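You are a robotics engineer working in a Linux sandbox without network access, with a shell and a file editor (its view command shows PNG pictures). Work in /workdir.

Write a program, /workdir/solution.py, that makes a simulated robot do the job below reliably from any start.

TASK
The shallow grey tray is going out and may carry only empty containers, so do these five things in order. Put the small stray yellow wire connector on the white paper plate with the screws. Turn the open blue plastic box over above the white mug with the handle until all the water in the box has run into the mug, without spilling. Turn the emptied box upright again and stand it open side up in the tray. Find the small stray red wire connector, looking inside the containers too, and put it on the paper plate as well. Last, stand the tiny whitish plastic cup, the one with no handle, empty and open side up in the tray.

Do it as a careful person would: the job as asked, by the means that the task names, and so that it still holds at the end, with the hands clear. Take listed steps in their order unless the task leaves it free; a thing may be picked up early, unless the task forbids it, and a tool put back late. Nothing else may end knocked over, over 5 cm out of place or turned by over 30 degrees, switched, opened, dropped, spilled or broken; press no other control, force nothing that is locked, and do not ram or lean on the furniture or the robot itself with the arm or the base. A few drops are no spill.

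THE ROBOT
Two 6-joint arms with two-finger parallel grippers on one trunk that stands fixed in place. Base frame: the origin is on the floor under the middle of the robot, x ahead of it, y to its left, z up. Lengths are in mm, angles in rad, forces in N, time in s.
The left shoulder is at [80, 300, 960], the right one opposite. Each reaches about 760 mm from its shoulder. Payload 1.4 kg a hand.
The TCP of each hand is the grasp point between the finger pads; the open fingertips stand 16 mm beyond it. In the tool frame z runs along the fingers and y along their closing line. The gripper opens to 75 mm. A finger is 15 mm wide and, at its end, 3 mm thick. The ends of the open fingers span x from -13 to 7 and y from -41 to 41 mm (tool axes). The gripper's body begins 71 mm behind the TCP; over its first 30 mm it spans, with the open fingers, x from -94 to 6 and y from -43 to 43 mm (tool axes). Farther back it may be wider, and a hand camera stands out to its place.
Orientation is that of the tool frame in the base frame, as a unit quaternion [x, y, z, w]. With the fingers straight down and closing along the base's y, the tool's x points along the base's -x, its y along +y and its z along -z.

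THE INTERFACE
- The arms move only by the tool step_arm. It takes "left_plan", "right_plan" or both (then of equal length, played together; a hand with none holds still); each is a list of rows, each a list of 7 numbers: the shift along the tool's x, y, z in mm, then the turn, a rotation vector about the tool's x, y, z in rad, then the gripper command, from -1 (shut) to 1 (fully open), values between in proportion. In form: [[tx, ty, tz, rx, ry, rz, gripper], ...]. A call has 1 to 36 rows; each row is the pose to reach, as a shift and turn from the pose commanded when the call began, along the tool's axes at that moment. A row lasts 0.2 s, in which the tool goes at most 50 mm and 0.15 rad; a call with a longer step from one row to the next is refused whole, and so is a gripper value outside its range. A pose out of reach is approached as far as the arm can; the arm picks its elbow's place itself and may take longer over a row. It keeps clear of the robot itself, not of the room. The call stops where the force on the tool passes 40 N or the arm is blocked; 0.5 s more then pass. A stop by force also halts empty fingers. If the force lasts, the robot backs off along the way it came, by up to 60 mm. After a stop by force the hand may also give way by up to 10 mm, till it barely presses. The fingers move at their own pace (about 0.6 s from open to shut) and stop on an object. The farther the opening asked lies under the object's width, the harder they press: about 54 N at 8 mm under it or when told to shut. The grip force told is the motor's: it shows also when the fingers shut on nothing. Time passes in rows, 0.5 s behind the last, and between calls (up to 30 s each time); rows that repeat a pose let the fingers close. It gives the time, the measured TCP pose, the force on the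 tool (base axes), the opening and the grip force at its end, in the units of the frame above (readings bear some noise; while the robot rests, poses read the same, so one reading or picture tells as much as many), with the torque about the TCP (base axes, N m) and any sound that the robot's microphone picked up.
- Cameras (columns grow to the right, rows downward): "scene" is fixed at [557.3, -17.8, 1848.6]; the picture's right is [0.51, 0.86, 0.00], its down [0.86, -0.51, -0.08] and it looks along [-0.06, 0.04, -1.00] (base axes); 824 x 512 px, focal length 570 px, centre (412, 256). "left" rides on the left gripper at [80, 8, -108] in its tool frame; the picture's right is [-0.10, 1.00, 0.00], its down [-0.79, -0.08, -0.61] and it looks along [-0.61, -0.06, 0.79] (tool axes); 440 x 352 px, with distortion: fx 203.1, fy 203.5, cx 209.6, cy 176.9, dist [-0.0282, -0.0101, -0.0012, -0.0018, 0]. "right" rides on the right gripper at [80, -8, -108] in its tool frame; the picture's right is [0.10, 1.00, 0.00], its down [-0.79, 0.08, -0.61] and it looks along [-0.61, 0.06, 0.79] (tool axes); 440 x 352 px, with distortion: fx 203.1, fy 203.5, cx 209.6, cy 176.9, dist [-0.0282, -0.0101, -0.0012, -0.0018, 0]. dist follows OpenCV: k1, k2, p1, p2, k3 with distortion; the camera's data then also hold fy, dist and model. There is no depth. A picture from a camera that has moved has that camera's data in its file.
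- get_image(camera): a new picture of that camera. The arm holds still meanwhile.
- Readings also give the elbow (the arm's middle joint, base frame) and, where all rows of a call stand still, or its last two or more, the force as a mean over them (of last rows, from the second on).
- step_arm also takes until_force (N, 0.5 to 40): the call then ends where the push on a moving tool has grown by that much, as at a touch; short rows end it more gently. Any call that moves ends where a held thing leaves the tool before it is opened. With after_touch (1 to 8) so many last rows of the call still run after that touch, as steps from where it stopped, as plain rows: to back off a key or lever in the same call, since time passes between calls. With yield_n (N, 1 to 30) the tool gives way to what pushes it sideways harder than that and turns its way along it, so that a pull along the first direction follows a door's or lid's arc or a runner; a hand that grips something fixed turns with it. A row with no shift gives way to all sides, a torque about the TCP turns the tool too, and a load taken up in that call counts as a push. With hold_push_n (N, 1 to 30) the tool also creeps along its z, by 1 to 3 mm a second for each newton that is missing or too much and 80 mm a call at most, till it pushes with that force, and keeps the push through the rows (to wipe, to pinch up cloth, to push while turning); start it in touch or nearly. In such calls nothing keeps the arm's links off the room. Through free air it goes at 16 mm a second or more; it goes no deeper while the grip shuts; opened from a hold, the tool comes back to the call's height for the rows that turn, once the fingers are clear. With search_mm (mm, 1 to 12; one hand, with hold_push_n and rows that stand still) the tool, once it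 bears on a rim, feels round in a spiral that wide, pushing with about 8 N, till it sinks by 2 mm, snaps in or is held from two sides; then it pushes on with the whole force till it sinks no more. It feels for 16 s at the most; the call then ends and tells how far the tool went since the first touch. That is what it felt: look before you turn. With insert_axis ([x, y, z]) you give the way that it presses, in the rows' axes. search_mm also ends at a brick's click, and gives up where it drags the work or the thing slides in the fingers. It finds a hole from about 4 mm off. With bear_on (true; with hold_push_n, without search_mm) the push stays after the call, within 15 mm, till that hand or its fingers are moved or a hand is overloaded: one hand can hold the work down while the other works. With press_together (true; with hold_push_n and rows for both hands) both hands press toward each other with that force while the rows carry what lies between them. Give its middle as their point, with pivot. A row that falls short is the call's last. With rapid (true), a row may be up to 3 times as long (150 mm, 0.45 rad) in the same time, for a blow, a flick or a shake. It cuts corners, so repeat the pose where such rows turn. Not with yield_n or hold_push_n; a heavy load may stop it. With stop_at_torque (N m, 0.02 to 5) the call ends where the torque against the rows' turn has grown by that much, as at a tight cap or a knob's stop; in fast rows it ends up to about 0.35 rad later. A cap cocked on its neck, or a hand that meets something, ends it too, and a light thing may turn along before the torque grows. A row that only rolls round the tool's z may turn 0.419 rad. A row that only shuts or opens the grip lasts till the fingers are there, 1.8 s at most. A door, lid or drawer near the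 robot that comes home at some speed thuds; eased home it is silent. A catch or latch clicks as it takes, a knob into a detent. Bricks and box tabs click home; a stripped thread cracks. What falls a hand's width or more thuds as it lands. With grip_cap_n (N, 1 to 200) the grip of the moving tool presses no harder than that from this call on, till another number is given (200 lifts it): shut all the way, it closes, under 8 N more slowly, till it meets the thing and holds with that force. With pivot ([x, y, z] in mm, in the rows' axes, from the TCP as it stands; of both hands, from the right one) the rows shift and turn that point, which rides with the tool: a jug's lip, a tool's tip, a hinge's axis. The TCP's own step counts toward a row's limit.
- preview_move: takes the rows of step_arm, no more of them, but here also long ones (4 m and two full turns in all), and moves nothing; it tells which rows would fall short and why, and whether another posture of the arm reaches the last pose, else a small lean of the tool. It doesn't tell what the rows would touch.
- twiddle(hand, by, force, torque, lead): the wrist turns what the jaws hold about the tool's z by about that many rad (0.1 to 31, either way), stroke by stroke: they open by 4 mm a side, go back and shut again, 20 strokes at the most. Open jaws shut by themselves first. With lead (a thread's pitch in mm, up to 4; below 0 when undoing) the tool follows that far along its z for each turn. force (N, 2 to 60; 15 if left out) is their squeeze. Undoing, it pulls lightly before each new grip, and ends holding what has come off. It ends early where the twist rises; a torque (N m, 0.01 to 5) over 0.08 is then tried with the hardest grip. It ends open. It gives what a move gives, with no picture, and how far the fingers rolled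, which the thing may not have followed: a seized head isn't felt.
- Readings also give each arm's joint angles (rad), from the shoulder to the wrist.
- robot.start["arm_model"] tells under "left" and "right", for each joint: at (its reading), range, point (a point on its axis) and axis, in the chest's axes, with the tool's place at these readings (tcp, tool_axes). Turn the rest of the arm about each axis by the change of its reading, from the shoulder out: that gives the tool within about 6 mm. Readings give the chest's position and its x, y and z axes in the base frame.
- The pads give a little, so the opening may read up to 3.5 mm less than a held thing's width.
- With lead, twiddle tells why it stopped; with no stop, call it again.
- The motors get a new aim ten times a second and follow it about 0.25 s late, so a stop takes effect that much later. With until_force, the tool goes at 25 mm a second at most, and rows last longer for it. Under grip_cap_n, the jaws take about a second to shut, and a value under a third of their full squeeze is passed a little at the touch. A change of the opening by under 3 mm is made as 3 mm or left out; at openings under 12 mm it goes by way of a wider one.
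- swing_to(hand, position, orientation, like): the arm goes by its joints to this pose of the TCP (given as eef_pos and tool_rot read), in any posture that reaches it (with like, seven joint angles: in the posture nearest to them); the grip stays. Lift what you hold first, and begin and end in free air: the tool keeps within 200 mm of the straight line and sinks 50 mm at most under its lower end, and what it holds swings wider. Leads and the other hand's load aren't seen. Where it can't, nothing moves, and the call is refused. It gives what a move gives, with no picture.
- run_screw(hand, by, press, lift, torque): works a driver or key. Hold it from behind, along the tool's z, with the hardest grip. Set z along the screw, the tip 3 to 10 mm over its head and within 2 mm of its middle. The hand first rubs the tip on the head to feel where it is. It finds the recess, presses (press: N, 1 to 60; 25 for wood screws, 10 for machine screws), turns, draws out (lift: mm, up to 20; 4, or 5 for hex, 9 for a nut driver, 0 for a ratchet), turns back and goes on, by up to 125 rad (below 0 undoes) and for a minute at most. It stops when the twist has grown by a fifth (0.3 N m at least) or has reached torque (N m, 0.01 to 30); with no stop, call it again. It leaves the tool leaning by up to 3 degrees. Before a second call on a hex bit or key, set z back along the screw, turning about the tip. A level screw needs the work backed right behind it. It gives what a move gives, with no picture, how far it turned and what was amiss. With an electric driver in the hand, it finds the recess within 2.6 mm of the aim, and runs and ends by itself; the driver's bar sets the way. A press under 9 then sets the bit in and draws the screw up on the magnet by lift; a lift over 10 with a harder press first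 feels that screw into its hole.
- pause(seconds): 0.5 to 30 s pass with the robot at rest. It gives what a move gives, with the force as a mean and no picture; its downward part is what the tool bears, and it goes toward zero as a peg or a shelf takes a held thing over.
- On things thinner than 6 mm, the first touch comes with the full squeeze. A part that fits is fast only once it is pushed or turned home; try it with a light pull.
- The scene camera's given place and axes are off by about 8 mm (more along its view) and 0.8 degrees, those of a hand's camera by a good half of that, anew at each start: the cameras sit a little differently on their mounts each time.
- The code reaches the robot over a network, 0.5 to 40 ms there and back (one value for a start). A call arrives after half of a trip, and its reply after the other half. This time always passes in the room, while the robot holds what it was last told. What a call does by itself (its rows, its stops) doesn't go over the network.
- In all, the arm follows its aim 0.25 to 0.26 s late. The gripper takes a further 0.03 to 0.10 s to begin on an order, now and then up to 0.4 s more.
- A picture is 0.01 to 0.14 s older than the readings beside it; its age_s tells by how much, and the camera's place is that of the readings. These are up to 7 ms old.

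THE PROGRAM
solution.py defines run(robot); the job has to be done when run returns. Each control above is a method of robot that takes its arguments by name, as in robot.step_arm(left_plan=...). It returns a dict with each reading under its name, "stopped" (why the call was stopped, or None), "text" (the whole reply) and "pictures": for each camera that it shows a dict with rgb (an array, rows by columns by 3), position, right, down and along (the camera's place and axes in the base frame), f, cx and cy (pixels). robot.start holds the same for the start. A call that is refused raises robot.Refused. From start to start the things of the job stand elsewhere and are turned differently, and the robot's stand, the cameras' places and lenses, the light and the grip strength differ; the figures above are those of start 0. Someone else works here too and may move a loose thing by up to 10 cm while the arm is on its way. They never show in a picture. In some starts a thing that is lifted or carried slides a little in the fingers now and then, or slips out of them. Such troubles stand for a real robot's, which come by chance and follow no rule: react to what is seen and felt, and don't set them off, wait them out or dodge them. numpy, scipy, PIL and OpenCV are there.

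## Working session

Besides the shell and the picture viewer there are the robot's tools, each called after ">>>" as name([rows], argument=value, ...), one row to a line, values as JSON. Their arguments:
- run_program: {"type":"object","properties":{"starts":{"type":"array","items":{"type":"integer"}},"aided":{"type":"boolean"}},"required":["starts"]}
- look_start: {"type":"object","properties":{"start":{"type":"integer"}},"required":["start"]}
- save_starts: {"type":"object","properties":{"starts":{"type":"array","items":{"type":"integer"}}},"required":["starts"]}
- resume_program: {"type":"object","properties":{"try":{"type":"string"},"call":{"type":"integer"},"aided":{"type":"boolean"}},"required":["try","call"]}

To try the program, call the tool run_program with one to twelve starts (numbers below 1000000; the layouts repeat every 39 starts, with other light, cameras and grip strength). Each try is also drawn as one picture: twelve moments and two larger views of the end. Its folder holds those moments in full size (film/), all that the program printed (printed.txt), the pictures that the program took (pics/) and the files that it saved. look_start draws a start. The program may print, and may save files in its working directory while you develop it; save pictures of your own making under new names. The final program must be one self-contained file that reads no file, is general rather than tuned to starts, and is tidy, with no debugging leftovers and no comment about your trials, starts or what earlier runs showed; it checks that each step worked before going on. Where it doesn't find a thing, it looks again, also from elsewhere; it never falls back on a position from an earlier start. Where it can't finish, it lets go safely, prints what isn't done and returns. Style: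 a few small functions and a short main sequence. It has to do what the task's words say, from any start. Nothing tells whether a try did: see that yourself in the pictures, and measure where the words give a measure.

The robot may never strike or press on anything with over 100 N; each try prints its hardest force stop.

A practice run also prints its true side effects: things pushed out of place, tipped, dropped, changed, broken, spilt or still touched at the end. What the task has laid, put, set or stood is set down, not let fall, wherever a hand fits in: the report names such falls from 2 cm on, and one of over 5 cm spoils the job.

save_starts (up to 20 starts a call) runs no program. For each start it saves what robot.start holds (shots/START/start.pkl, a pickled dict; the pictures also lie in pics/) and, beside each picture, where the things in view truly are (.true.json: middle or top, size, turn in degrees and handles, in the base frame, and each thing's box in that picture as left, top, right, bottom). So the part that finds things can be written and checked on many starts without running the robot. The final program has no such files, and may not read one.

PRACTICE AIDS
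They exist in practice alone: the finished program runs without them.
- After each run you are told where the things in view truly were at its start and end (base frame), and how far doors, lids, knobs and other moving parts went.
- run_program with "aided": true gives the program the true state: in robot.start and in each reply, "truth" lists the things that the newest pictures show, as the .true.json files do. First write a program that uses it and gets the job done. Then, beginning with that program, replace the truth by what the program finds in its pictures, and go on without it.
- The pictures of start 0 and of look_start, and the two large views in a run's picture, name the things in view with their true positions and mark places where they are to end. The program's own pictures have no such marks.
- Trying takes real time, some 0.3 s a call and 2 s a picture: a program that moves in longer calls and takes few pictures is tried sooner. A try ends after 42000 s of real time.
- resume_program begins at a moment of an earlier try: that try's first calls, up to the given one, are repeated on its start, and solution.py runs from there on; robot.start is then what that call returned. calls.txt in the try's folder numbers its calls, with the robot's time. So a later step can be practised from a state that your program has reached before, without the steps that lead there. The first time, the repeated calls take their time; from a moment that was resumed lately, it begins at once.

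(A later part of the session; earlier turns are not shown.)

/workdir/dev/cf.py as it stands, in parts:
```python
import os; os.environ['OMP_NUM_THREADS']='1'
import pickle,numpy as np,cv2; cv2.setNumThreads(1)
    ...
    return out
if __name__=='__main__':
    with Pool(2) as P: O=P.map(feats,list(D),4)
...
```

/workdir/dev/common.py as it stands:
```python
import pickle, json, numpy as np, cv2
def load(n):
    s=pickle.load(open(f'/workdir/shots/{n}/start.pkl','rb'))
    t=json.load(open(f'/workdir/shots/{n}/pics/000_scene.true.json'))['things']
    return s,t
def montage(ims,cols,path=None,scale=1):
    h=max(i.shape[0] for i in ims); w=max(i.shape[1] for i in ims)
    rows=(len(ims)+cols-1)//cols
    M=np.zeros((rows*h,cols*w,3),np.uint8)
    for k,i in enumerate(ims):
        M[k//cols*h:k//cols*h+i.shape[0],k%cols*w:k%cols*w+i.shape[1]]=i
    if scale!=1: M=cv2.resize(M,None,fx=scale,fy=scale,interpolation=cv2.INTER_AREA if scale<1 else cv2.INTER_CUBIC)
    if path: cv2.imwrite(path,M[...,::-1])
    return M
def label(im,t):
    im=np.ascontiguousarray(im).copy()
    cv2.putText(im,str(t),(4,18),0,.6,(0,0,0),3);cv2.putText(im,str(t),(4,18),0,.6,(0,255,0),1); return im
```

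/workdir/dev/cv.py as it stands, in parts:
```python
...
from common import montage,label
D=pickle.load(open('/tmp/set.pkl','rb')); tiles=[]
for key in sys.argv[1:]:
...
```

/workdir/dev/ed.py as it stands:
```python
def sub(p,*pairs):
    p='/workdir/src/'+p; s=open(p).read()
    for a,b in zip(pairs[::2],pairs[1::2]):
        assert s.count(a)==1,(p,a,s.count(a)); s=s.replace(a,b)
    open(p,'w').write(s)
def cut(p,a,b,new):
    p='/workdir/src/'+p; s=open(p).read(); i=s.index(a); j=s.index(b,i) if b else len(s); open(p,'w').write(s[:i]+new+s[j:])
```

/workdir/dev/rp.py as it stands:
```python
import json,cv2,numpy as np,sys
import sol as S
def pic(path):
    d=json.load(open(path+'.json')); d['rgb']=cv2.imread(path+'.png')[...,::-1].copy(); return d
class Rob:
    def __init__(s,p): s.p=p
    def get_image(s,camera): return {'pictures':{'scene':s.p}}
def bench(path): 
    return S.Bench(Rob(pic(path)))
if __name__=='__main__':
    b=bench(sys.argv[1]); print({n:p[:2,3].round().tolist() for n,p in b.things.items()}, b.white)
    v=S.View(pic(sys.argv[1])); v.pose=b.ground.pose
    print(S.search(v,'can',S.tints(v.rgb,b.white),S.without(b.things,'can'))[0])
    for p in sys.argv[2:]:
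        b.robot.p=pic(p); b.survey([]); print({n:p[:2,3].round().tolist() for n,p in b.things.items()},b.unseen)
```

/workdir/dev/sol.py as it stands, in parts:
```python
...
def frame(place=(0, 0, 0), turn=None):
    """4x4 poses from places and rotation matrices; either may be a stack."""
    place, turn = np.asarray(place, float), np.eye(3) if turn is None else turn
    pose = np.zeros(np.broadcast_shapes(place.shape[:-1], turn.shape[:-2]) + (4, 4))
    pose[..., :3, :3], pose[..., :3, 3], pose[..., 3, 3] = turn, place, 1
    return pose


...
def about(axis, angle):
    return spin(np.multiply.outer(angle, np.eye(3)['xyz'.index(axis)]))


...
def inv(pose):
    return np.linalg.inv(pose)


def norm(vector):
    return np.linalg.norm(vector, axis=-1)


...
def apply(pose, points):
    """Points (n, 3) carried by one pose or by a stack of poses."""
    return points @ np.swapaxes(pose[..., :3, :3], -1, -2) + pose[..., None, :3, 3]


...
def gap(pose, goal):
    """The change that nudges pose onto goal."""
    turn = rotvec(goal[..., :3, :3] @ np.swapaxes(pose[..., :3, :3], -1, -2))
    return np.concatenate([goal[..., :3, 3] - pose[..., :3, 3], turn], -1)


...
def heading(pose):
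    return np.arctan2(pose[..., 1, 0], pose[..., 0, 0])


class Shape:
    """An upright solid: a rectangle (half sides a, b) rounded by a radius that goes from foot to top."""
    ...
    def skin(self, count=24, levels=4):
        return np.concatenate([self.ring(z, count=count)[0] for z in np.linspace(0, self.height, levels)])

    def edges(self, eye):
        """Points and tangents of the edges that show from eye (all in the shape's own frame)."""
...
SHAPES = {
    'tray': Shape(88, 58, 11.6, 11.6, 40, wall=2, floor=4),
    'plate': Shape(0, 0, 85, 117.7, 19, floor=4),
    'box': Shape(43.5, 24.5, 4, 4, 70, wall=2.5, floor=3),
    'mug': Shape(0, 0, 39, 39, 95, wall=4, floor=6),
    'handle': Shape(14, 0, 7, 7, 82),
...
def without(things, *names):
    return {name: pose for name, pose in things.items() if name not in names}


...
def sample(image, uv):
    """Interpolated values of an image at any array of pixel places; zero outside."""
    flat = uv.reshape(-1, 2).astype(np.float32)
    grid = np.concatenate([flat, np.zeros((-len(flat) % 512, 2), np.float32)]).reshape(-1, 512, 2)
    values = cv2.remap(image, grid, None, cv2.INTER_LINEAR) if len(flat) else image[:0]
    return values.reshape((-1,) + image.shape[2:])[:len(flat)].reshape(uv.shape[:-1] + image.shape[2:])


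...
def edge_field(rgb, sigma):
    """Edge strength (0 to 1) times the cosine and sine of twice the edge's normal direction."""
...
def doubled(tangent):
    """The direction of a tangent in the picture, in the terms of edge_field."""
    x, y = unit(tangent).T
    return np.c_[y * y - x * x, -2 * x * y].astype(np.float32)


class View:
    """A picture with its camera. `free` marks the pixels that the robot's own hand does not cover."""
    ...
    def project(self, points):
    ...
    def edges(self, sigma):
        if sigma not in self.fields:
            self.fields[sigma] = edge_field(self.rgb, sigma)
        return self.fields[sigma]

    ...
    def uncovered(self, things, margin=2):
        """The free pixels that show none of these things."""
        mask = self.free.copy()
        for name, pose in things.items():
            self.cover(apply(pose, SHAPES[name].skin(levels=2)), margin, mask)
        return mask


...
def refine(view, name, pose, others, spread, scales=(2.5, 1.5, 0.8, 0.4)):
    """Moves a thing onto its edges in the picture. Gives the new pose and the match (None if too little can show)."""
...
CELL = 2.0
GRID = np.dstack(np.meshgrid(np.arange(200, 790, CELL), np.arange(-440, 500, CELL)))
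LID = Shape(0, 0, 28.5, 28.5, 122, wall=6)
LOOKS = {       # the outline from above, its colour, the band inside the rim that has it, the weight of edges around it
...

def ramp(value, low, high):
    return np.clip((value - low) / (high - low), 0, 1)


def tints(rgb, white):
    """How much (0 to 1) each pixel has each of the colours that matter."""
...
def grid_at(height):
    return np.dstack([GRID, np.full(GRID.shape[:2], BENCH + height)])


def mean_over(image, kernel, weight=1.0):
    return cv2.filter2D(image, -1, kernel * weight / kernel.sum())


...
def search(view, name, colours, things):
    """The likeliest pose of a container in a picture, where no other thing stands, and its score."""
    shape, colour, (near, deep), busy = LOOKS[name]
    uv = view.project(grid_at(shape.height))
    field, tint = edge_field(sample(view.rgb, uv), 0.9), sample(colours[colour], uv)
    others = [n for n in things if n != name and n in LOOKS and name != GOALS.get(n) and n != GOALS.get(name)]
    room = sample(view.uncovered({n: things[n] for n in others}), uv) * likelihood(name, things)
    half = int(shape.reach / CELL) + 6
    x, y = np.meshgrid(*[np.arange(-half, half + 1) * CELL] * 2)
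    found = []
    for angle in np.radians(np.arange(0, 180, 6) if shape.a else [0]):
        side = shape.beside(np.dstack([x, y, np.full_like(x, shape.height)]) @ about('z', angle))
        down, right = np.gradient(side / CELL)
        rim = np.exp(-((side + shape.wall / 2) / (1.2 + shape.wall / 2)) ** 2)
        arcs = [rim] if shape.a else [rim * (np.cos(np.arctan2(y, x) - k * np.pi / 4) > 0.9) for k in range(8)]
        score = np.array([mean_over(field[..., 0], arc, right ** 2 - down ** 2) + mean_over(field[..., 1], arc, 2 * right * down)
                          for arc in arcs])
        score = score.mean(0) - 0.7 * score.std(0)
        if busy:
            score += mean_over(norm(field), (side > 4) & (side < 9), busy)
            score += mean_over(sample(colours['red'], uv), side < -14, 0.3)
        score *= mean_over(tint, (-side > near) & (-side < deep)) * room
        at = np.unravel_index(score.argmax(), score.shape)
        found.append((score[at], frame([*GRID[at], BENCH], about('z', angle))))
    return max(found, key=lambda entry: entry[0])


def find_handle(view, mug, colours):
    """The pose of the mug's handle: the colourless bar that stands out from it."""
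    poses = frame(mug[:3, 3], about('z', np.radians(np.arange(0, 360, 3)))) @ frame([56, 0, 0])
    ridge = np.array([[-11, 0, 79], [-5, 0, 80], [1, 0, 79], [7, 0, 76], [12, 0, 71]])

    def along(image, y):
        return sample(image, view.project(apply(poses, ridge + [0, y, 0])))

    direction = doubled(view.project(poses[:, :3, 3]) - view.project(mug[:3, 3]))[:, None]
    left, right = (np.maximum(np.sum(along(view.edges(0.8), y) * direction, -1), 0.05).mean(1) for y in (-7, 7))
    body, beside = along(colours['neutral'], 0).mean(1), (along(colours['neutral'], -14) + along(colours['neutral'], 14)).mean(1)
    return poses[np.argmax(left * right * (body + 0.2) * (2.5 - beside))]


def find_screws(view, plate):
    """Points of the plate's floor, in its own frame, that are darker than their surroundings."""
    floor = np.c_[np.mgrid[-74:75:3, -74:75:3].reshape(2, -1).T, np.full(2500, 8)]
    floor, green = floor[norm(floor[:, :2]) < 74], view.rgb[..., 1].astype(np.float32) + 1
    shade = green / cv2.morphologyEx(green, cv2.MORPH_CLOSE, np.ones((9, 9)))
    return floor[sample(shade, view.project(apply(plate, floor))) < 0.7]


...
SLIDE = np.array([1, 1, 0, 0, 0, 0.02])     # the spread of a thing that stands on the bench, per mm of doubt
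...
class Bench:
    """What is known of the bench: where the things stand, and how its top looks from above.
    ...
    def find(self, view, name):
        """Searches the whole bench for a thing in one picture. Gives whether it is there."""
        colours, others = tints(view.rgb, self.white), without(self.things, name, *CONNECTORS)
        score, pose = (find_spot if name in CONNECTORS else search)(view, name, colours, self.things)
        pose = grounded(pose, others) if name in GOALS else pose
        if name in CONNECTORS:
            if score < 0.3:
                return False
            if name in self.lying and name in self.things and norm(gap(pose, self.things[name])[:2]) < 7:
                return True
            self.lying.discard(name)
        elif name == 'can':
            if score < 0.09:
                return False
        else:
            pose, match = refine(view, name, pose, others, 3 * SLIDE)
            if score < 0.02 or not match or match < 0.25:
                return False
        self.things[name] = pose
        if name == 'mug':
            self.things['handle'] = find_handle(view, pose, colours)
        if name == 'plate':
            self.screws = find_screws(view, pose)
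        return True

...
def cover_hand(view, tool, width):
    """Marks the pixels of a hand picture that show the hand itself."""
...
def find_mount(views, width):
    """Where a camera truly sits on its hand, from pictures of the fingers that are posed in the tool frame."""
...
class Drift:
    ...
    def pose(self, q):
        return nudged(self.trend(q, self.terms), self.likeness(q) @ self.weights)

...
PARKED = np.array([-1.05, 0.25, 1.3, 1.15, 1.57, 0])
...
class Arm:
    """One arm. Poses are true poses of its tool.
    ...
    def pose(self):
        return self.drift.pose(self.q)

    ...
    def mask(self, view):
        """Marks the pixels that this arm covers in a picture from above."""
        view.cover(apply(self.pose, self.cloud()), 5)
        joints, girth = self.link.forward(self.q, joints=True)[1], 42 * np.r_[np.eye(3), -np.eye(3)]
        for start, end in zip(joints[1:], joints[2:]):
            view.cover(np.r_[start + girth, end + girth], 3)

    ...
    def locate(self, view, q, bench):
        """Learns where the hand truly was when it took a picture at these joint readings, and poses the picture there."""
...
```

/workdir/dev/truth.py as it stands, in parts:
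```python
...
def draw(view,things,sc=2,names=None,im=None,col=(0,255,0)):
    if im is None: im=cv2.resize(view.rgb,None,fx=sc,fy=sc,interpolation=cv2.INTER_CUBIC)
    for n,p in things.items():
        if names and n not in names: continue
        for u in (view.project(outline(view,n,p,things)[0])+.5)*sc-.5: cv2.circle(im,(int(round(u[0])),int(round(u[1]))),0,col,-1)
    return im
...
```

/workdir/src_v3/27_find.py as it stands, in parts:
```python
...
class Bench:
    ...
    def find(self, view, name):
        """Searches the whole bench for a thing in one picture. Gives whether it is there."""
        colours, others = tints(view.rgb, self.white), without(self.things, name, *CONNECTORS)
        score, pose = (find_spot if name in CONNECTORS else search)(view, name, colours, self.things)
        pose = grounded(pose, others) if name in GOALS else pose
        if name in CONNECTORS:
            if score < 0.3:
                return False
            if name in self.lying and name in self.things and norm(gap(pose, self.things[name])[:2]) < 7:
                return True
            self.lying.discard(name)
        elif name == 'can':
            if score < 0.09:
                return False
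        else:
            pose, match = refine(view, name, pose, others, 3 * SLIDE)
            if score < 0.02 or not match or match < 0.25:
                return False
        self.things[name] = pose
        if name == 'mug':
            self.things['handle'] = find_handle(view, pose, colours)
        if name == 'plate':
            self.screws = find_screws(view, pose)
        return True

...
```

View /workdir/out/a.png

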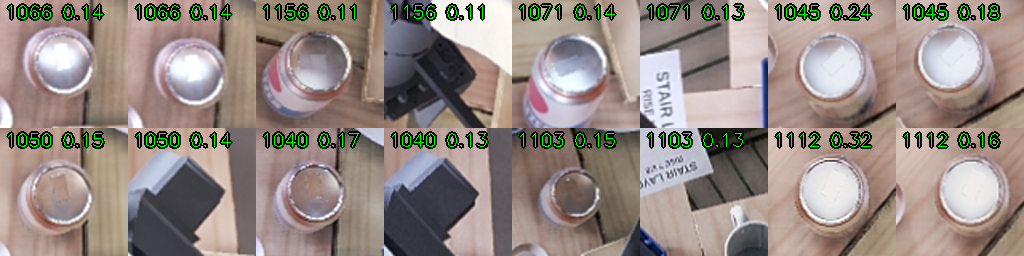

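```bash
cd /workdir/dev; cat > ce.py <<'EOF'
import os; os.environ['OMP_NUM_THREADS']='1'
import pickle,numpy as np,cv2; cv2.setNumThreads(1)
from sol import *
import sol as S
from multiprocessing import Pool
from common import load
np.set_printoptions(precision=2,suppress=True,linewidth=200)
D=pickle.load(open('/tmp/set.pkl','rb'))
def view_of(key):
    d=D[key]; v=View(d['pic']); v.pose=d['cam']
    class Rb: start=load(int(key) if key[0]!='r' else 0)[0]
    for side in('left','right'):
        a=Arm(Rb,side)
        if key[0]=='r': a.q=PARKED
        a.mask(v)
    return d,v
def one(key):
    d,v=view_of(key)
    if d['vis'].get('can',0)<.95: return None
    col=tints(v.rgb,d['white']); uv=v.project(grid_at(122)); room=sample(v.uncovered(without(d['T'],'can','handle','red','yellow')),uv)
    im=sample(v.rgb,uv); half=22; x,y=np.meshgrid(*[np.arange(-half,half+1)*CELL]*2); r=np.hypot(x,y)+1e-6; right,down=x/r,y/r
    sect=[np.cos(np.arctan2(y,x)-k*np.pi/4)>0.9 for k in range(8)]
    dist=norm(GRID-d['T']['can'][:2,3]); out={}
    bench=mean_over(sample(col['bench'],uv),(r>29.5)&(r<36.5)); inside=mean_over(sample(col['neutral'],uv),r<22)
    for sg in(0.9,0.6):
        field=edge_field(im,sg)
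        for mid,w in((25.5,4.2),(27,3),(27,6),(29,6)):
            rim=np.exp(-((r-mid)/w)**2)
            A=np.array([mean_over(field[...,0],rim*s,right**2-down**2)+mean_over(field[...,1],rim*s,2*right*down) for s in sect])
            for nm,sc in(('m-.7s',A.mean(0)-.7*A.std(0)),('m-1.2s',A.mean(0)-1.2*A.std(0))):
                for cn,c in(('1',1),('bench',bench),('sqrtb',np.sqrt(np.maximum(bench,0)))):
                    s=sc*c*room; near=s*(dist<25); at=np.unravel_index(near.argmax(),s.shape)
                    out[(sg,mid,w,nm,cn)]=(near.max(),s[dist>=25].max(),dist[at])
    return key,out
if __name__=='__main__':
    with Pool(2) as P: O=[o for o in P.map(one,list(D),4) if o]
    res=[]
    for k in O[0][1]:
        a=np.array([o[k] for _,o in O]); ratio=a[:,1]/a[:,0]
        res.append((np.sort(ratio)[-5:].mean(),k,np.percentile(ratio,[50,95,100]),np.percentile(a[:,0],[0,5]),np.percentile(a[:,1],[95,100]),np.percentile(a[:,2],[95,100])))
    res.sort(key=lambda r:r[0])
    for r in res[:10]+[r for r in res if r[1]==(0.9,25.5,4.2,'m-.7s','bench')]: print(*r[1:])
EOF
time python3 ce.py
```

```text
(0.6, 27, 6, 'm-1.2s', 'bench') [0.32 0.58 0.69] [0.08 0.1 ] [0.07 0.09] [ 7.56 10.08]
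(0.6, 27, 6, 'm-.7s', 'bench') [0.39 0.58 0.68] [0.11 0.13] [0.09 0.11] [6.68 8.15]
(0.6, 27, 3, 'm-1.2s', 'bench') [0.3  0.56 0.74] [0.08 0.12] [0.08 0.1 ] [ 7.7  10.08]
(0.6, 27, 3, 'm-.7s', 'bench') [0.38 0.59 0.8 ] [0.13 0.16] [0.11 0.13] [5.63 9.63]
(0.6, 29, 6, 'm-.7s', 'bench') [0.41 0.66 0.77] [0.1  0.13] [0.1  0.11] [7.04 9.42]
(0.6, 29, 6, 'm-1.2s', 'bench') [0.32 0.62 0.86] [0.07 0.1 ] [0.07 0.09] [ 7.99 11.38]
(0.6, 25.5, 4.2, 'm-1.2s', 'bench') [0.32 0.64 0.86] [0.07 0.11] [0.08 0.11] [ 7.29 10.18]
(0.6, 25.5, 4.2, 'm-.7s', 'bench') [0.39 0.65 0.83] [0.11 0.14] [0.12 0.14] [5.99 8.95]
(0.6, 27, 6, 'm-.7s', 'sqrtb') [0.43 0.66 0.91] [0.13 0.15] [0.12 0.18] [6.64 9.96]
(0.9, 27, 6, 'm-.7s', 'bench') [0.45 0.7  0.94] [0.1  0.13] [0.11 0.13] [6.4  9.96]
(0.9, 25.5, 4.2, 'm-.7s', 'bench') [0.45 0.82 0.97] [0.1  0.14] [0.13 0.18] [ 5.89 10.67]
real	1m56.104s
user	3m42.602s
sys	0m1.395s
```

```bash
cd /workdir/dev; cat > he.py <<'EOF'
import pickle,numpy as np,cv2
from sol import *
np.set_printoptions(precision=2,suppress=True,linewidth=200)
D=pickle.load(open('/tmp/set.pkl','rb')); O=[]
for key,d in D.items():
    if 'handle' not in d['T'] or d['vis']['handle']<.9 or key=='1078': continue
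    v=View(d['pic']); v.pose=d['cam']; col=tints(v.rgb,d['white']); mug=d['things']['mug']
    ang=np.radians(np.arange(0,360,3)); poses=frame(mug[:3,3],about('z',ang))@frame([56,0,0])
    ridge=np.array([[-11,0,79],[-5,0,80],[1,0,79],[7,0,76],[12,0,71]]); beyond=np.array([[x,0,70] for x in(30,36,42,48)])
    al=lambda im,y,P=ridge: sample(im,v.project(apply(poses,P+[0,y,0])))
    dirn=doubled(v.project(poses[:,:3,3])-v.project(mug[:3,3]))[:,None]
    e=lambda y,P=ridge: np.maximum(np.sum(al(v.edges(.8),y,P)*dirn,-1),.05).mean(1)
    g=np.log((v.rgb+10.)/(d['white']+10.)).astype(np.float32)
    F=dict(l=e(-7),r=e(7),bl=e(-7,beyond),br=e(7,beyond),body=al(col['neutral'],0).mean(1),beside=(al(col['neutral'],-14)+al(col['neutral'],14)).mean(1),pale=al(col['pale'],0).mean(1),g=al(g[...,1],0).mean(1),
      pb=al(col['pale'],0,beyond).mean(1),nb=al(col['neutral'],0,beyond).mean(1),pbes=(al(col['pale'],-14)+al(col['pale'],14)).mean(1),
      dif=norm(al(g,0).mean(1)-al(g,0,beyond).mean(1)))
    t=heading(d['T']['handle']); F['off']=np.abs(np.angle(np.exp(1j*(ang-t)))); F['key']=key; O.append(F)
pickle.dump(O,open('/tmp/he.pkl','wb'))
EOF
python3 he.py; cat > he2.py <<'EOF'
import pickle,numpy as np
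from sol import ramp
np.set_printoptions(precision=2,suppress=True,linewidth=200)
O=pickle.load(open('/tmp/he.pkl','rb'))
def test(t,f):
    M=sorted([(f(F)[F['off']>.35].max()/f(F)[F['off']<.2].max(),F['key']) for F in O],reverse=True)
    print('%-20s'%t,np.percentile([m[0] for m in M],[50,90,95]),[('%.2f'%a,k) for a,k in M[:6]])
base=lambda F:F['l']*F['r']*(F['body']+.2)*(2.5-F['beside'])
test('old',base)
test('pale',lambda F:base(F)*(F['pale']+.3))
test('end',lambda F:base(F)/(F['bl']+F['br']+.2))
test('pale,end',lambda F:base(F)*(F['pale']+.3)/(F['bl']+F['br']+.2))
test('pale,end,dif',lambda F:base(F)*(F['pale']+.3)/(F['bl']+F['br']+.2)*(np.minimum(F['dif'],.4)+.1))
test('pale only,end',lambda F:F['l']*F['r']*(F['pale']+.15)*(2.5-F['beside'])/(F['bl']+F['br']+.2))
test('pale only2,end',lambda F:F['l']*F['r']*(F['pale']+.15)*(2.5-F['pbes'])/(F['bl']+F['br']+.2))
test('both,end',lambda F:F['l']*F['r']*(F['pale']+F['body']+.3)*(2.5-F['beside'])/(F['bl']+F['br']+.1))
test('min',lambda F:np.minimum(F['l'],F['r'])**2*(F['pale']+F['body']+.3)*(2.5-F['beside'])/(F['bl']+F['br']+.1))
test('bright',lambda F:base(F)*ramp(F['g'],-1.1,-.3)/(F['bl']+F['br']+.2))
test('bright,dif',lambda F:base(F)*ramp(F['g'],-1.1,-.3)/(F['bl']+F['br']+.2)*(np.minimum(F['dif'],.3)+.1))
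for k in('l','r','bl','br','body','beside','pale','g','dif'):
    print(k,np.percentile([F[k][np.argmax(base(F)*(F['off']<.2))] for F in O],[0,5,50,95,100]),np.percentile([F[k][np.argmax(base(F)*(F['off']>.35))] for F in O],[0,5,50,95,100]))
EOF
python3 he2.py
```

```text
old                  [0.08 0.36 0.53] [('2.12', '1003'), ('1.95', '1067'), ('1.10', '1033'), ('0.98', 'r52'), ('0.93', '1063'), ('0.92', '1111')]
pale                 [0.04 0.17 0.25] [('1.95', '1003'), ('1.71', '1067'), ('0.45', '1094'), ('0.42', 'r41'), ('0.41', '1110'), ('0.40', '1033')]
end                  [0.07 0.28 0.43] [('3.20', '1003'), ('2.06', '1067'), ('0.74', '1063'), ('0.70', '1033'), ('0.68', '1111'), ('0.68', '1094')]
pale,end             [0.03 0.16 0.24] [('3.11', '1003'), ('1.81', '1067'), ('0.68', '1094'), ('0.48', '19'), ('0.39', '1103'), ('0.32', '1035')]
pale,end,dif         [0.03 0.17 0.32] [('3.51', '1003'), ('1.13', '1067'), ('0.55', '1024'), ('0.45', '1111'), ('0.44', '1074'), ('0.41', '1063')]
pale only,end        [0.06 0.21 0.28] [('3.13', '1003'), ('2.05', '1067'), ('0.68', '1094'), ('0.59', '1103'), ('0.48', '19'), ('0.39', '1033')]
pale only2,end       [0.05 0.21 0.27] [('3.34', '1003'), ('1.96', '1067'), ('1.12', '1094'), ('0.70', '1103'), ('0.64', '19'), ('0.43', '11')]
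both,end             [0.06 0.24 0.37] [('3.68', '1003'), ('2.09', '1067'), ('0.75', '1103'), ('0.67', '1094'), ('0.52', '19'), ('0.46', '1066')]
min                  [0.04 0.22 0.37] [('3.35', '1003'), ('1.97', '1067'), ('1.40', '1094'), ('0.59', '1103'), ('0.58', '1024'), ('0.52', '1153')]
bright               [0.06 0.25 0.33] [('3.16', '1003'), ('2.06', '1067'), ('0.68', '1094'), ('0.54', '1033'), ('0.52', '1111'), ('0.48', '19')]
bright,dif           [0.06 0.22 0.44] [('3.47', '1003'), ('1.61', '1067'), ('0.76', '1024'), ('0.69', '1111'), ('0.60', '1033'), ('0.52', '1066')]
l [0.13 0.24 0.44 0.65 0.71] [0.05 0.06 0.19 0.51 0.69]
r [0.12 0.22 0.45 0.62 0.78] [0.05 0.06 0.17 0.48 0.66]
bl [0.05 0.05 0.05 0.23 0.79] [0.05 0.05 0.08 0.54 0.82]
br [0.05 0.05 0.05 0.21 0.61] [0.05 0.05 0.08 0.42 0.82]
body [0.95 1.   1.   1.   1.  ] [0.   0.   0.33 0.91 1.  ]
beside [0.   0.   0.7  1.28 1.73] [0.   0.   0.37 1.34 1.97]
pale [0.91 0.99 1.   1.   1.  ] [0.   0.   0.17 0.77 1.  ]
g [-0.23 -0.12 -0.01  0.19  0.26] [-1.84 -1.11 -0.41  0.    0.15]
dif [0.09 0.12 0.41 1.64 2.78] [0.01 0.06 0.54 1.58 3.04]
```

```bash
cd /workdir/dev; cat >> he2.py <<'EOF'
print()
for F in O:
    if F['key'] in('1003','1067','1094'):
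        for m in(F['off']<.2,F['off']>.35):
            i=np.argmax(base(F)*m*(F['pale']+.1)); print(F['key'],{k:round(float(v[i]),2) for k,v in F.items() if k!='key'})
test('sharp',lambda F:F['l']*F['r']*(ramp(F['pale'],.6,.95)+.03)*(2.5-F['beside']))
test('sharp sum',lambda F:(F['l']+F['r'])*(ramp(F['pale'],.6,.95)+.03)*(2.5-F['beside']))
test('sharp g',lambda F:F['l']*F['r']*(ramp(F['pale'],.6,.95)+.03)*(2.5-F['beside'])*(ramp(F['g'],-.4,-.15)+.1))
test('sharp g body',lambda F:F['l']*F['r']*(ramp(F['pale'],.7,.97)+.03)*(2.5-F['beside'])*(ramp(F['g'],-.4,-.15)+.1))
EOF
python3 he2.py | tail -11
```

```text
1003 {'l': 0.33, 'r': 0.37, 'bl': 0.26, 'br': 0.05, 'body': 1.0, 'beside': 1.25, 'pale': 1.0, 'g': 0.02, 'pb': 0.47, 'nb': 0.47, 'pbes': 1.16, 'dif': 0.09, 'off': 0.02}
1003 {'l': 0.47, 'r': 0.31, 'bl': 0.05, 'br': 0.07, 'body': 0.99, 'beside': 0.44, 'pale': 0.98, 'g': -0.26, 'pb': 0.78, 'nb': 0.82, 'pbes': 0.0, 'dif': 0.33, 'off': 2.37}
1067 {'l': 0.46, 'r': 0.27, 'bl': 0.11, 'br': 0.05, 'body': 1.0, 'beside': 1.06, 'pale': 1.0, 'g': 0.12, 'pb': 0.0, 'nb': 0.0, 'pbes': 0.95, 'dif': 0.42, 'off': 0.02}
1067 {'l': 0.33, 'r': 0.56, 'bl': 0.07, 'br': 0.07, 'body': 0.84, 'beside': 0.31, 'pale': 0.84, 'g': 0.15, 'pb': 0.23, 'nb': 0.23, 'pbes': 0.26, 'dif': 0.21, 'off': 1.97}
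1094 {'l': 0.24, 'r': 0.62, 'bl': 0.4, 'br': 0.05, 'body': 1.0, 'beside': 0.84, 'pale': 1.0, 'g': -0.06, 'pb': 0.0, 'nb': 0.0, 'pbes': 0.63, 'dif': 1.48, 'off': 0.05}
1094 {'l': 0.43, 'r': 0.31, 'bl': 0.06, 'br': 0.05, 'body': 1.0, 'beside': 1.65, 'pale': 1.0, 'g': 0.05, 'pb': 1.0, 'nb': 1.0, 'pbes': 0.89, 'dif': 0.03, 'off': 1.68}
sharp                [0.01 0.06 0.15] [('1.99', '1003'), ('1.56', '1067'), ('0.45', '1094'), ('0.42', 'r41'), ('0.39', '19'), ('0.28', '1035')]
sharp sum            [0.02 0.21 0.32] [('1.85', '1003'), ('1.28', '1067'), ('0.73', '1157'), ('0.65', '1022'), ('0.65', 'r41'), ('0.52', '19')]
sharp g              [0.   0.05 0.15] [('1.56', '1067'), ('1.17', '1003'), ('0.45', '1094'), ('0.42', 'r41'), ('0.39', '19'), ('0.24', '1157')]
sharp g body         [0.   0.04 0.11] [('1.19', '1067'), ('1.17', '1003'), ('0.45', '1094'), ('0.42', 'r41'), ('0.39', '19'), ('0.25', '1022')]
```

```bash
cd /workdir/dev; python3 - <<'EOF'
s=open('he.py').read()
s=s.replace("    t=heading(","""    tan=doubled(v.project(apply(poses,np.array([[0,5.,70]]))[:,0])-v.project(apply(poses,np.array([[0,-5.,70]]))[:,0]))
    tips=np.array([[x,0,z] for x,z in((17,66),(19,58),(20,50),(21,42))])
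    F['tip']=np.maximum(np.sum(al(v.edges(.8),0,tips)*tan[:,None],-1),.05).max(1)
    F['bes2']=(al(col['neutral'],-14,ridge[2:])+al(col['neutral'],14,ridge[2:])).mean(1)
    F['pmin']=al(col['pale'],0).min(1); F['nmin']=al(col['neutral'],0).min(1)
    t=heading(""")
open('he.py','w').write(s)
s=open('he2.py').read(); s=s[:s.index("base=lambda")]
s+='''
e=lambda F:F['l']*F['r']
p=lambda F:ramp(F['pale'],.7,.97)+.03
g=lambda F:ramp(F['g'],-.4,-.15)+.1
test('e p',lambda F:e(F)*p(F))
test('e p g',lambda F:e(F)*p(F)*g(F))
test('e p bes2',lambda F:e(F)*p(F)*(2.5-F['bes2']))
test('e p g bes2',lambda F:e(F)*p(F)*g(F)*(2.5-F['bes2']))
test('e p tip',lambda F:e(F)*p(F)*F['tip'])
test('e p g tip',lambda F:e(F)*p(F)*g(F)*F['tip'])
test('e p tip+',lambda F:e(F)*p(F)*(F['tip']+.1))
test('e p g tip bes',lambda F:e(F)*p(F)*g(F)*(F['tip']+.1)*(3.5-F['bes2']))
test('e pmin tip',lambda F:e(F)*(F['pmin']+.05)*(F['tip']+.1))
test('e pmin g tip',lambda F:e(F)*(F['pmin']+.05)*(F['tip']+.1)*g(F))
'''
open('he2.py','w').write(s)
EOF
python3 he.py; python3 he2.py
```

```text
e p                  [0.01 0.09 0.17] [('1.21', '1003'), ('0.88', '1094'), ('0.79', '1067'), ('0.73', '19'), ('0.64', 'r41'), ('0.44', '1001')]
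e p g                [0.   0.08 0.16] [('0.88', '1094'), ('0.79', '1067'), ('0.74', '19'), ('0.71', '1003'), ('0.64', 'r41'), ('0.44', '1001')]
e p bes2             [0.01 0.06 0.13] [('2.02', '1003'), ('1.24', '1067'), ('0.57', 'r41'), ('0.46', '1094'), ('0.35', '19'), ('0.22', '1001')]
e p g bes2           [0.   0.05 0.12] [('1.24', '1067'), ('1.19', '1003'), ('0.57', 'r41'), ('0.46', '1094'), ('0.36', '19'), ('0.24', '1022')]
e p tip              [0.   0.05 0.12] [('0.86', '1001'), ('0.47', '1035'), ('0.43', 'r39023'), ('0.31', '19'), ('0.28', '1040'), ('0.27', '1055')]
e p g tip            [0.   0.05 0.08] [('0.86', '1001'), ('0.34', '1035'), ('0.31', '19'), ('0.28', '1040'), ('0.27', '1055'), ('0.23', '1157')]
e p tip+             [0.   0.06 0.15] [('0.75', '1001'), ('0.44', '19'), ('0.43', '1035'), ('0.29', '1003'), ('0.28', '1040'), ('0.27', '1157')]
e p g tip bes        [0.   0.03 0.11] [('0.51', '1001'), ('0.29', '19'), ('0.26', '1035'), ('0.25', '1157'), ('0.23', '1003'), ('0.20', '1067')]
e pmin tip           [0.01 0.06 0.17] [('0.75', '1001'), ('0.57', '1035'), ('0.44', '19'), ('0.37', '1111'), ('0.28', '1040'), ('0.28', 'r39023')]
e pmin g tip         [0.01 0.05 0.13] [('0.75', '1001'), ('0.45', '19'), ('0.42', '1035'), ('0.28', '1040'), ('0.24', '1094'), ('0.24', '1157')]
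```

```bash
cd /workdir/dev; python3 - <<'EOF'
from ed import sub,cut
cut('27_find.py',"LID = Shape(","\n\n\ndef ramp",'''LID = Shape(0, 0, 31.8, 31.8, 122, wall=9.6)     # the rings round the can's lid
LOOKS = {       # the outline from above, a colour, and the band inside the rim that has this colour
    'plate': (SHAPES['plate'], 'pale', (4, 50)), 'tray': (SHAPES['tray'], 'grey', (4, 30)),
    'box': (SHAPES['box'], 'blue', (1, 5)), 'mug': (SHAPES['mug'], 'neutral', (1, 30)),
    'can': (LID, 'bench', (-5, 2)), 'cup': (SHAPES['cup'], 'pale', (2, 10))}''')
sub('27_find.py',"shape, colour, (near, deep), busy = LOOKS[name]","shape, colour, (near, deep) = LOOKS[name]",
"edge_field(sample(view.rgb, uv), 0.9), sample","edge_field(sample(view.rgb, uv), 0.6 if name == 'can' else 0.9), sample",
"""        if busy:
            score += mean_over(norm(field), (side > 4) & (side < 9), busy)
            score += mean_over(sample(colours['red'], uv), side < -14, 0.3)
""","""        if name == 'cup':                                           # unlike the can's lid, it has no rings and can hold things
            score *= ramp(mean_over(norm(field), (side > 4) & (side < 9)), 0.6, 0.2)
            score *= 1 + 1.5 * ramp(mean_over(sample(colours['red'], uv), side < -14), 0, 0.15)
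""",
"def mean_over(image, kernel, weight=1.0):","def mean_over(image, kernel, weight=1.0):",
"if score < 0.09:","if score < 0.08:")
cut('27_find.py',"def find_handle","\n\n\ndef find_screws",'''def find_handle(view, mug, colours):
    """The pose of the mug's handle: the pale bar that stands out from it and has an end."""
    poses = frame(mug[:3, 3], about('z', np.radians(np.arange(0, 360, 3)))) @ frame([56, 0, 0])
    ridge = np.array([[-11, 0, 79], [-5, 0, 80], [1, 0, 79], [7, 0, 76], [12, 0, 71]])
    end = np.array([[17, 0, 66], [19, 0, 58], [20, 0, 50], [21, 0, 42]])

    def edge(points, along):
        uv = view.project(apply(poses, points))
        direction = doubled(view.project(apply(poses, points + along))[:, 0] - uv[:, 0])[:, None]
        return np.maximum(np.sum(sample(view.edges(0.8), uv) * direction, -1), 0.05)

    sides = np.prod([edge(ridge + [0, y, 0], [1, 0, 0]).mean(1) for y in (-7, 7)], 0)
    left, body, right = (sample(colours['pale'], view.project(apply(poses, ridge + [0, y, 0]))).mean(1) for y in (-14, 0, 14))
    return poses[np.argmax(sides * (edge(end, [0, 1, 0]).max(1) + 0.1) * (ramp(body, 0.7, 0.97) + 0.03) * (3.5 - left - right))]''')
EOF
python3 build.py; cat > t.py <<'EOF'
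import pickle,numpy as np
from sol import *
np.set_printoptions(precision=1,suppress=True)
D=pickle.load(open('/tmp/set.pkl','rb')); d=D['1078']; v=View(d['pic']); v.pose=d['cam']; col=tints(v.rgb,d['white'])
oth=without(d['T'],'mug','handle'); s,p=search(v,'mug',col,oth); print(s,p[:2,3]-d['T']['mug'][:2,3])
for i in range(5):
    q,m=refine(v,'mug',p,oth,3*SLIDE); print(m,q[:2,3]-d['T']['mug'][:2,3])
q,m=refine(v,'mug',d['T']['mug'],oth,1*SLIDE); print(m,q[:2,3]-d['T']['mug'][:2,3])
bad=[]
for k,d in D.items():
    if 'handle' not in d['T'] or d['vis']['handle']<.9: continue
    v=View(d['pic']); v.pose=d['cam']; h=find_handle(v,d['things']['mug'],tints(v.rgb,d['white'])); e=np.degrees(gap(h,d['T']['handle'])[5])
    bad.append((abs(round(e)),k))
print(sorted(bad)[::-1][:6])
EOF
python3 t.py
```

```text
0.5110804 [ 0.6 13.5]
0.40180749660044224 [ 3.6 11.9]
0.5407015826999289 [-0.6  0.1]
0.4024134956615729 [ 3.6 11.9]
0.4019727813906319 [ 3.6 11.9]
0.4011540857235087 [ 3.6 12. ]
0.5458207617781645 [-0.8  0.1]
[(9, '1022'), (5, 'r99'), (5, 'r45'), (5, '1098'), (5, '1017'), (4, 'r393')]
```

```bash
cd /workdir/dev; python3 - <<'EOF'
from ed import sub,cut
sub('27_find.py',"pose, match = refine(view, name, pose, others, 3 * SLIDE)\n","pose, match = refine(view, name, pose, others, (7 if name == 'mug' else 3) * SLIDE)\n")
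EOF
python3 build.py; cp /tmp/pe.pkl /tmp/pe0.pkl; python3 rp.py ../runs/012_start390033/pics/013_scene ../runs/012_start390033/pics/014_scene; time timeout 575 python3 pe.py $(seq 1000 1159)
```

```text
{'plate': [687.0, -115.0], 'tray': [499.0, 48.0], 'box': [578.0, 202.0], 'mug': [663.0, 116.0], 'handle': [703.0, 77.0], 'cup': [376.0, -158.0], 'can': [470.0, -160.0]} [225.5 227.  234.5]
0.25556386
{'plate': [687.0, -115.0], 'tray': [499.0, 48.0], 'box': [578.0, 202.0], 'mug': [662.0, 113.0], 'handle': [704.0, 76.0], 'cup': [376.0, -158.0], 'can': [470.0, -160.0], 'yellow': [500.0, 48.0], 'red': [378.0, -158.0]} set()
1023 {'box': '25(v0.4)', 'boxang': 89}
1083 {'can': 'inf(v0.5)'}
1140 {'box': 'inf(v1.0)'}
plate 143 err [0.9 2.1 2.8] score [0.31 0.43 0.56] match [0.52 0.55 0.62]
tray 160 err [0.9 2.1 2.8] score [0.45 0.47 0.51] match [0.47 0.53 0.6 ]
box 93 err [2.5 5.  6.3] score [0.36 0.41 0.47] match [0.31 0.52 0.57]
mug 160 err [2.6 5.2 6.4] score [0.43 0.47 0.53] match [0.42 0.47 0.54]
cup 156 err [1.8 4.  5.8] score [0.5  0.62 0.75] match [0.33 0.39 0.46]
can 145 err [2.8 7.  8.1] score [0.11 0.13 0.19] match [0. 0. 0.]
yellow 160 err [1.6 3.1 4.6] score [0.59 0.65 0.73] match [0. 0. 0.]
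red 160 err [2.4 4.9 7. ] score [0.49 0.55 0.66] match [0. 0. 0.]
real	7m8.502s
user	13m45.516s
sys	0m11.439s
```

```bash
cd /workdir/dev; cat > fl.py <<'EOF'
import os; os.environ['OMP_NUM_THREADS']='1'
import pickle,json,sys,numpy as np,cv2; cv2.setNumThreads(1)
import sol as S
from multiprocessing import Pool
from common import load
R=pickle.load(open('/tmp/pe.pkl','rb'))
NAMES={'fixings tray':'tray','paper plate':'plate','single outlet box':'box','small cup':'cup','drink can':'can'}
def one(n):
    s,t=load(n); r=R[n]; b=S.Bench.__new__(S.Bench); b.things={k:p for k,p in r['things'].items() if k not in S.CONNECTORS and r['err'].get(k,0)<15}; b.white=r['white']
    view=S.View(s['pictures']['scene']); view.pose=r['cam']
    class Rb: start=s
    arms=[S.Arm(Rb,side) for side in('left','right')]
    for a in arms: a.mask(view)
    col=S.tints(view.rgb,b.white)
    top=cv2.morphologyEx((col['bench']>0.5).astype(np.uint8),cv2.MORPH_OPEN,np.ones((7,7))); glove=cv2.morphologyEx((col['fiery']>0.3).astype(np.uint8),cv2.MORPH_OPEN,np.ones((3,3)))
    view.free=(cv2.dilate(top,np.ones((15,15)))>cv2.dilate(glove,np.ones((5,5))))*view.uncovered(b.things); b.ground=view
    out=[]; st={}
    if not hasattr(S,'_t'): S._t=S.track
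    def tr(*a): st['ev']=S._t(*a); return st['ev']
    S.track=tr
    for a in arms:
        v=S.View(s['pictures'][a.side]); v.pose=S.inv(a.read)@v.pose; a.mount=S.find_mount([v],a.width); a.locate(v,a.q,b)
        errs=[]
        for x in json.load(open(f'/workdir/shots/{n}/pics/000_{a.side}.true.json'))['things']:
            k=NAMES.get(x['name'])
            if k in b.things and 'box' in x:
                uv=v.project(S.apply(b.things[k],S.SHAPES[k].skin(64,2))); B=np.r_[uv.min(0),uv.max(0)]; T=np.array(x['box'],float)
                if B[0]>3 and B[1]>3 and B[2]<437 and B[3]<349: errs.append(np.abs((B-T)[:2]+(B-T)[2:]).max()/2)
        out.append((n,a.side,round(st['ev']),round(min(errs),1) if errs else None,round(np.degrees(S.norm(S.gap(a.read,a.pose)[3:])),1)))
    return out
if __name__=='__main__':
    with Pool(2) as P: O=sum(P.map(one,list(R),4),[])
    pickle.dump(O,open('/tmp/fl.pkl','wb'))
    for side in('left','right'):
        o=[x for x in O if x[1]==side]; print(side,'ev',np.percentile([x[2] for x in o],[0,5,50]),'err',np.percentile([x[3] for x in o if x[3] is not None],[50,95,100]),sum(x[3] is None for x in o),'ang',np.percentile([x[4] for x in o],[50,95,100]))
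    print([x for x in O if x[2]<40 or (x[3] or 0)>5])
EOF
python3 -c "
import json;print(json.load(open('/workdir/shots/1000/pics/000_left.true.json'))['things'][0])"; time timeout 570 python3 fl.py
```

```text
{'name': 'wire connector', 'centre': [389.0, 7.0, 764.0], 'size': [16.0, 16.0, 26.0], 'yaw': 135.0, 'tilt': 0, 'foot_top_z': [751.0, 777.0], 'box': [-40, 115, -14, 133]}
left ev [ 70.    81.95 121.  ] err [ 2.85 16.58 29.7 ] 2 ang [3.4   6.405 7.3  ]
right ev [ 29.  106.9 175.5] err [ 1.1  3.7 22.2] 0 ang [3.4 6.2 8.2]
[(1008, 'left', 78, np.float64(19.7), np.float64(2.5)), (1012, 'left', 120, np.float64(7.6), np.float64(2.5)), (1015, 'left', 90, np.float64(9.1), np.float64(2.8)), (1019, 'left', 140, np.float64(9.9), np.float64(4.3)), (1022, 'left', 86, np.float64(10.8), np.float64(2.0)), (1024, 'left', 114, np.float64(7.6), np.float64(6.7)), (1025, 'left', 107, np.float64(9.0), np.float64(4.4)), (1027, 'left', 196, np.float64(9.5), np.float64(5.6)), (1028, 'left', 145, np.float64(8.5), np.float64(3.2)), (1029, 'left', 86, np.float64(15.7), np.float64(3.3)), (1032, 'left', 124, np.float64(29.7), np.float64(3.4)), (1045, 'left', 110, np.float64(5.5), np.float64(4.7)), (1047, 'left', 82, np.float64(23.9), np.float64(2.7)), (1050, 'left', 121, np.float64(6.4), np.float64(3.2)), (1051, 'left', 114, np.float64(5.1), np.float64(2.7)), (1054, 'left', 80, np.float64(27.8), np.float64(2.6)), (1058, 'left', 116, np.float64(10.0), np.float64(3.9)), (1061, 'left', 120, np.float64(10.8), np.float64(2.1)), (1064, 'left', 92, np.float64(6.1), np.float64(4.4)), (1066, 'left', 168, np.float64(8.7), np.float64(6.2)), (1067, 'left', 128, np.float64(7.9), np.float64(3.1)), (1068, 'left', 85, np.float64(14.3), np.float64(4.0)), (1071, 'left', 129, np.float64(12.3), np.float64(3.1)),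 (1086, 'left', 78, np.float64(19.5), np.float64(2.6)), (1089, 'left', 120, np.float64(16.1), np.float64(4.3)), (1090, 'left', 137, np.float64(10.3), np.float64(3.0)), (1091, 'left', 99, np.float64(6.3), np.float64(6.0)), (1093, 'left', 91, np.float64(25.9), np.float64(3.3)), (1097, 'left', 131, np.float64(12.2), np.float64(3.9)), (1100, 'left', 119, np.float64(8.6), np.float64(2.4)), (1102, 'left', 98, np.float64(8.5), np.float64(5.8)), (1103, 'left', 96, np.float64(9.0), np.float64(4.6)), (1105, 'left', 143, np.float64(7.3), np.float64(5.8)), (1106, 'left', 144, np.float64(10.0), np.float64(3.2)), (1107, 'left', 106, np.float64(9.9), np.float64(3.4)), (1108, 'left', 153, np.float64(6.3), np.float64(2.9)), (1110, 'left', 118, np.float64(10.9), np.float64(3.4)), (1112, 'right', 29, np.float64(22.2), np.float64(0.0)), (1125, 'left', 70, np.float64(19.3), np.float64(2.9)), (1128, 'left', 122, np.float64(8.4), np.float64(3.6)), (1129, 'left', 117, np.float64(8.2), np.float64(2.3)), (1136, 'left', 100, np.float64(9.0), np.float64(4.1)), (1139, 'left', 94, np.float64(10.5), np.float64(2.0)), (1141, 'left', 94, np.float64(11.2), np.float64(6.1)), (1142, 'left', 92, np.float64(5.9), np.float64(3.8)), (1144, 'left', 200, np.float64(9.5), np.float64(5.3)), (1145, 'left', 159, np.float64(9.6), np.float64(3.2)), (1146, 'left', 93, np.float64(15.5), np.float64(3.1)), (1149, 'left', 110, np.float64(28.0), np.float64(2.6)), (1151, 'left', 149, np.float64(5.8), np.float64(3.7)), (1152, 'left', 142, np.float64(5.9), np.float64(3.1))]
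real	1m21.662s
user	2m33.093s
sys	0m4.914s
```

```bash
cd /workdir/dev; python3 - <<'EOF'
import fl,numpy as np,cv2,sol as S
from truth import draw
from common import montage,label
tiles=[]; old=S.Arm.locate; want=[]
def loc(a,v,q,b):
    r=old(a,v,q,b)
    if a.side==want[1]: tiles.append(label(draw(v,b.things,sc=1),want))
    return r
S.Arm.locate=loc
for n,side in((1032,'left'),(1149,'left'),(1112,'right'),(1112,'right')):
    want[:]=n,side; print(fl.one(n))
montage(tiles,2,'/workdir/out/a.png')
EOF
```

```text
[(1032, 'left', 124, np.float64(29.6), np.float64(3.0)), (1032, 'right', 194, np.float64(2.9), np.float64(2.0))]
[(1149, 'left', 115, np.float64(28.0), np.float64(2.7)), (1149, 'right', 182, np.float64(2.3), np.float64(1.5))]
[(1112, 'left', 139, np.float64(2.9), np.float64(4.1)), (1112, 'right', 32, np.float64(36.9), np.float64(4.5))]
[(1112, 'left', 137, np.float64(3.1), np.float64(4.0)), (1112, 'right', 29, np.float64(22.7), np.float64(0.0))]
```

View /workdir/out/a.png

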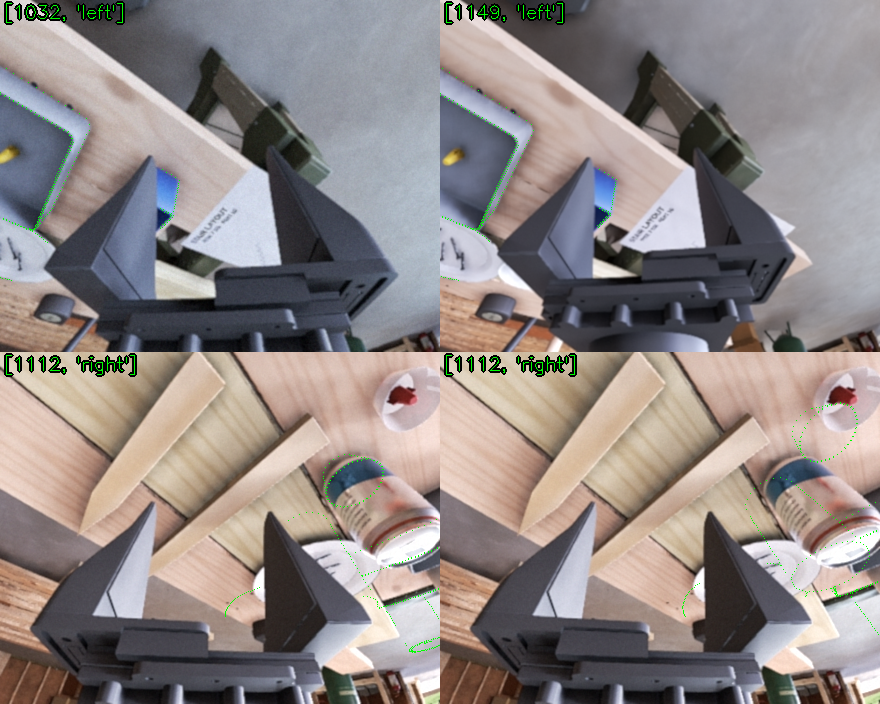

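```bash
cd /workdir/dev; grep -h " look " ../runs/01[01]_*/trace.txt | awk '{print $5}' | sort -n | awk '{a[NR]=$1} END{print NR; for(i=1;i<=25;i++) printf a[i]" "; print "median",a[int(NR/2)]}'; python3 - <<'EOF'
import fl,numpy as np,cv2,sol as S,pickle
np.set_printoptions(precision=1,suppress=True)
O=pickle.load(open('/tmp/fl.pkl','rb')); print(sorted(x[2] for x in O)[:12])
old=S.Arm.locate
def loc(a,v,q,b):
    if a.side=='right':
        for sp in([14]*3+[.06]*3,[14]*3+[.06]*3,[20]*3+[.09]*3,[20]*3+[.09]*3,[20]*3+[.09]*3):
            tool=a.drift.pose(q); v.pose=tool@a.mount; S.cover_hand(v,tool,a.width); ev=S._t(v,b.ground,b.things,tool[:3,3],sp); g=S.gap(tool,v.pose@S.inv(a.mount)); print(sp[0],round(ev),g[:3],np.degrees(g[3:]))
        cv2.imwrite('/workdir/out/a.png',(b.ground.rgb*(0.4+0.6*b.ground.free[...,None])).astype(np.uint8)[...,::-1])
    return old(a,v,q,b)
S.Arm.locate=loc
fl.one(1112)
EOF
```

```text
642
28 37 39 41 43 46 49 49 49 51 52 53 54 55 55 56 58 59 60 61 61 61 61 62 64 median 158
[29, 70, 71, 76, 78, 78, 80, 80, 81, 81, 82, 83]
14 29 [-51.6  16.7 -16.8] [ 1.1 -2.9  1.2]
14 34 [-52.5  18.5 -18.4] [ 0.8 -3.7  1.1]
20 28 [-68.3  14.6  -8.3] [ 0.2 -2.2 -4.3]
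20 30 [-67.3  14.9 -11.4] [ 0.8 -1.9 -4.4]
20 20 [-26.1 -22.6  61.9] [-0.1 11.9 -0.2]
```

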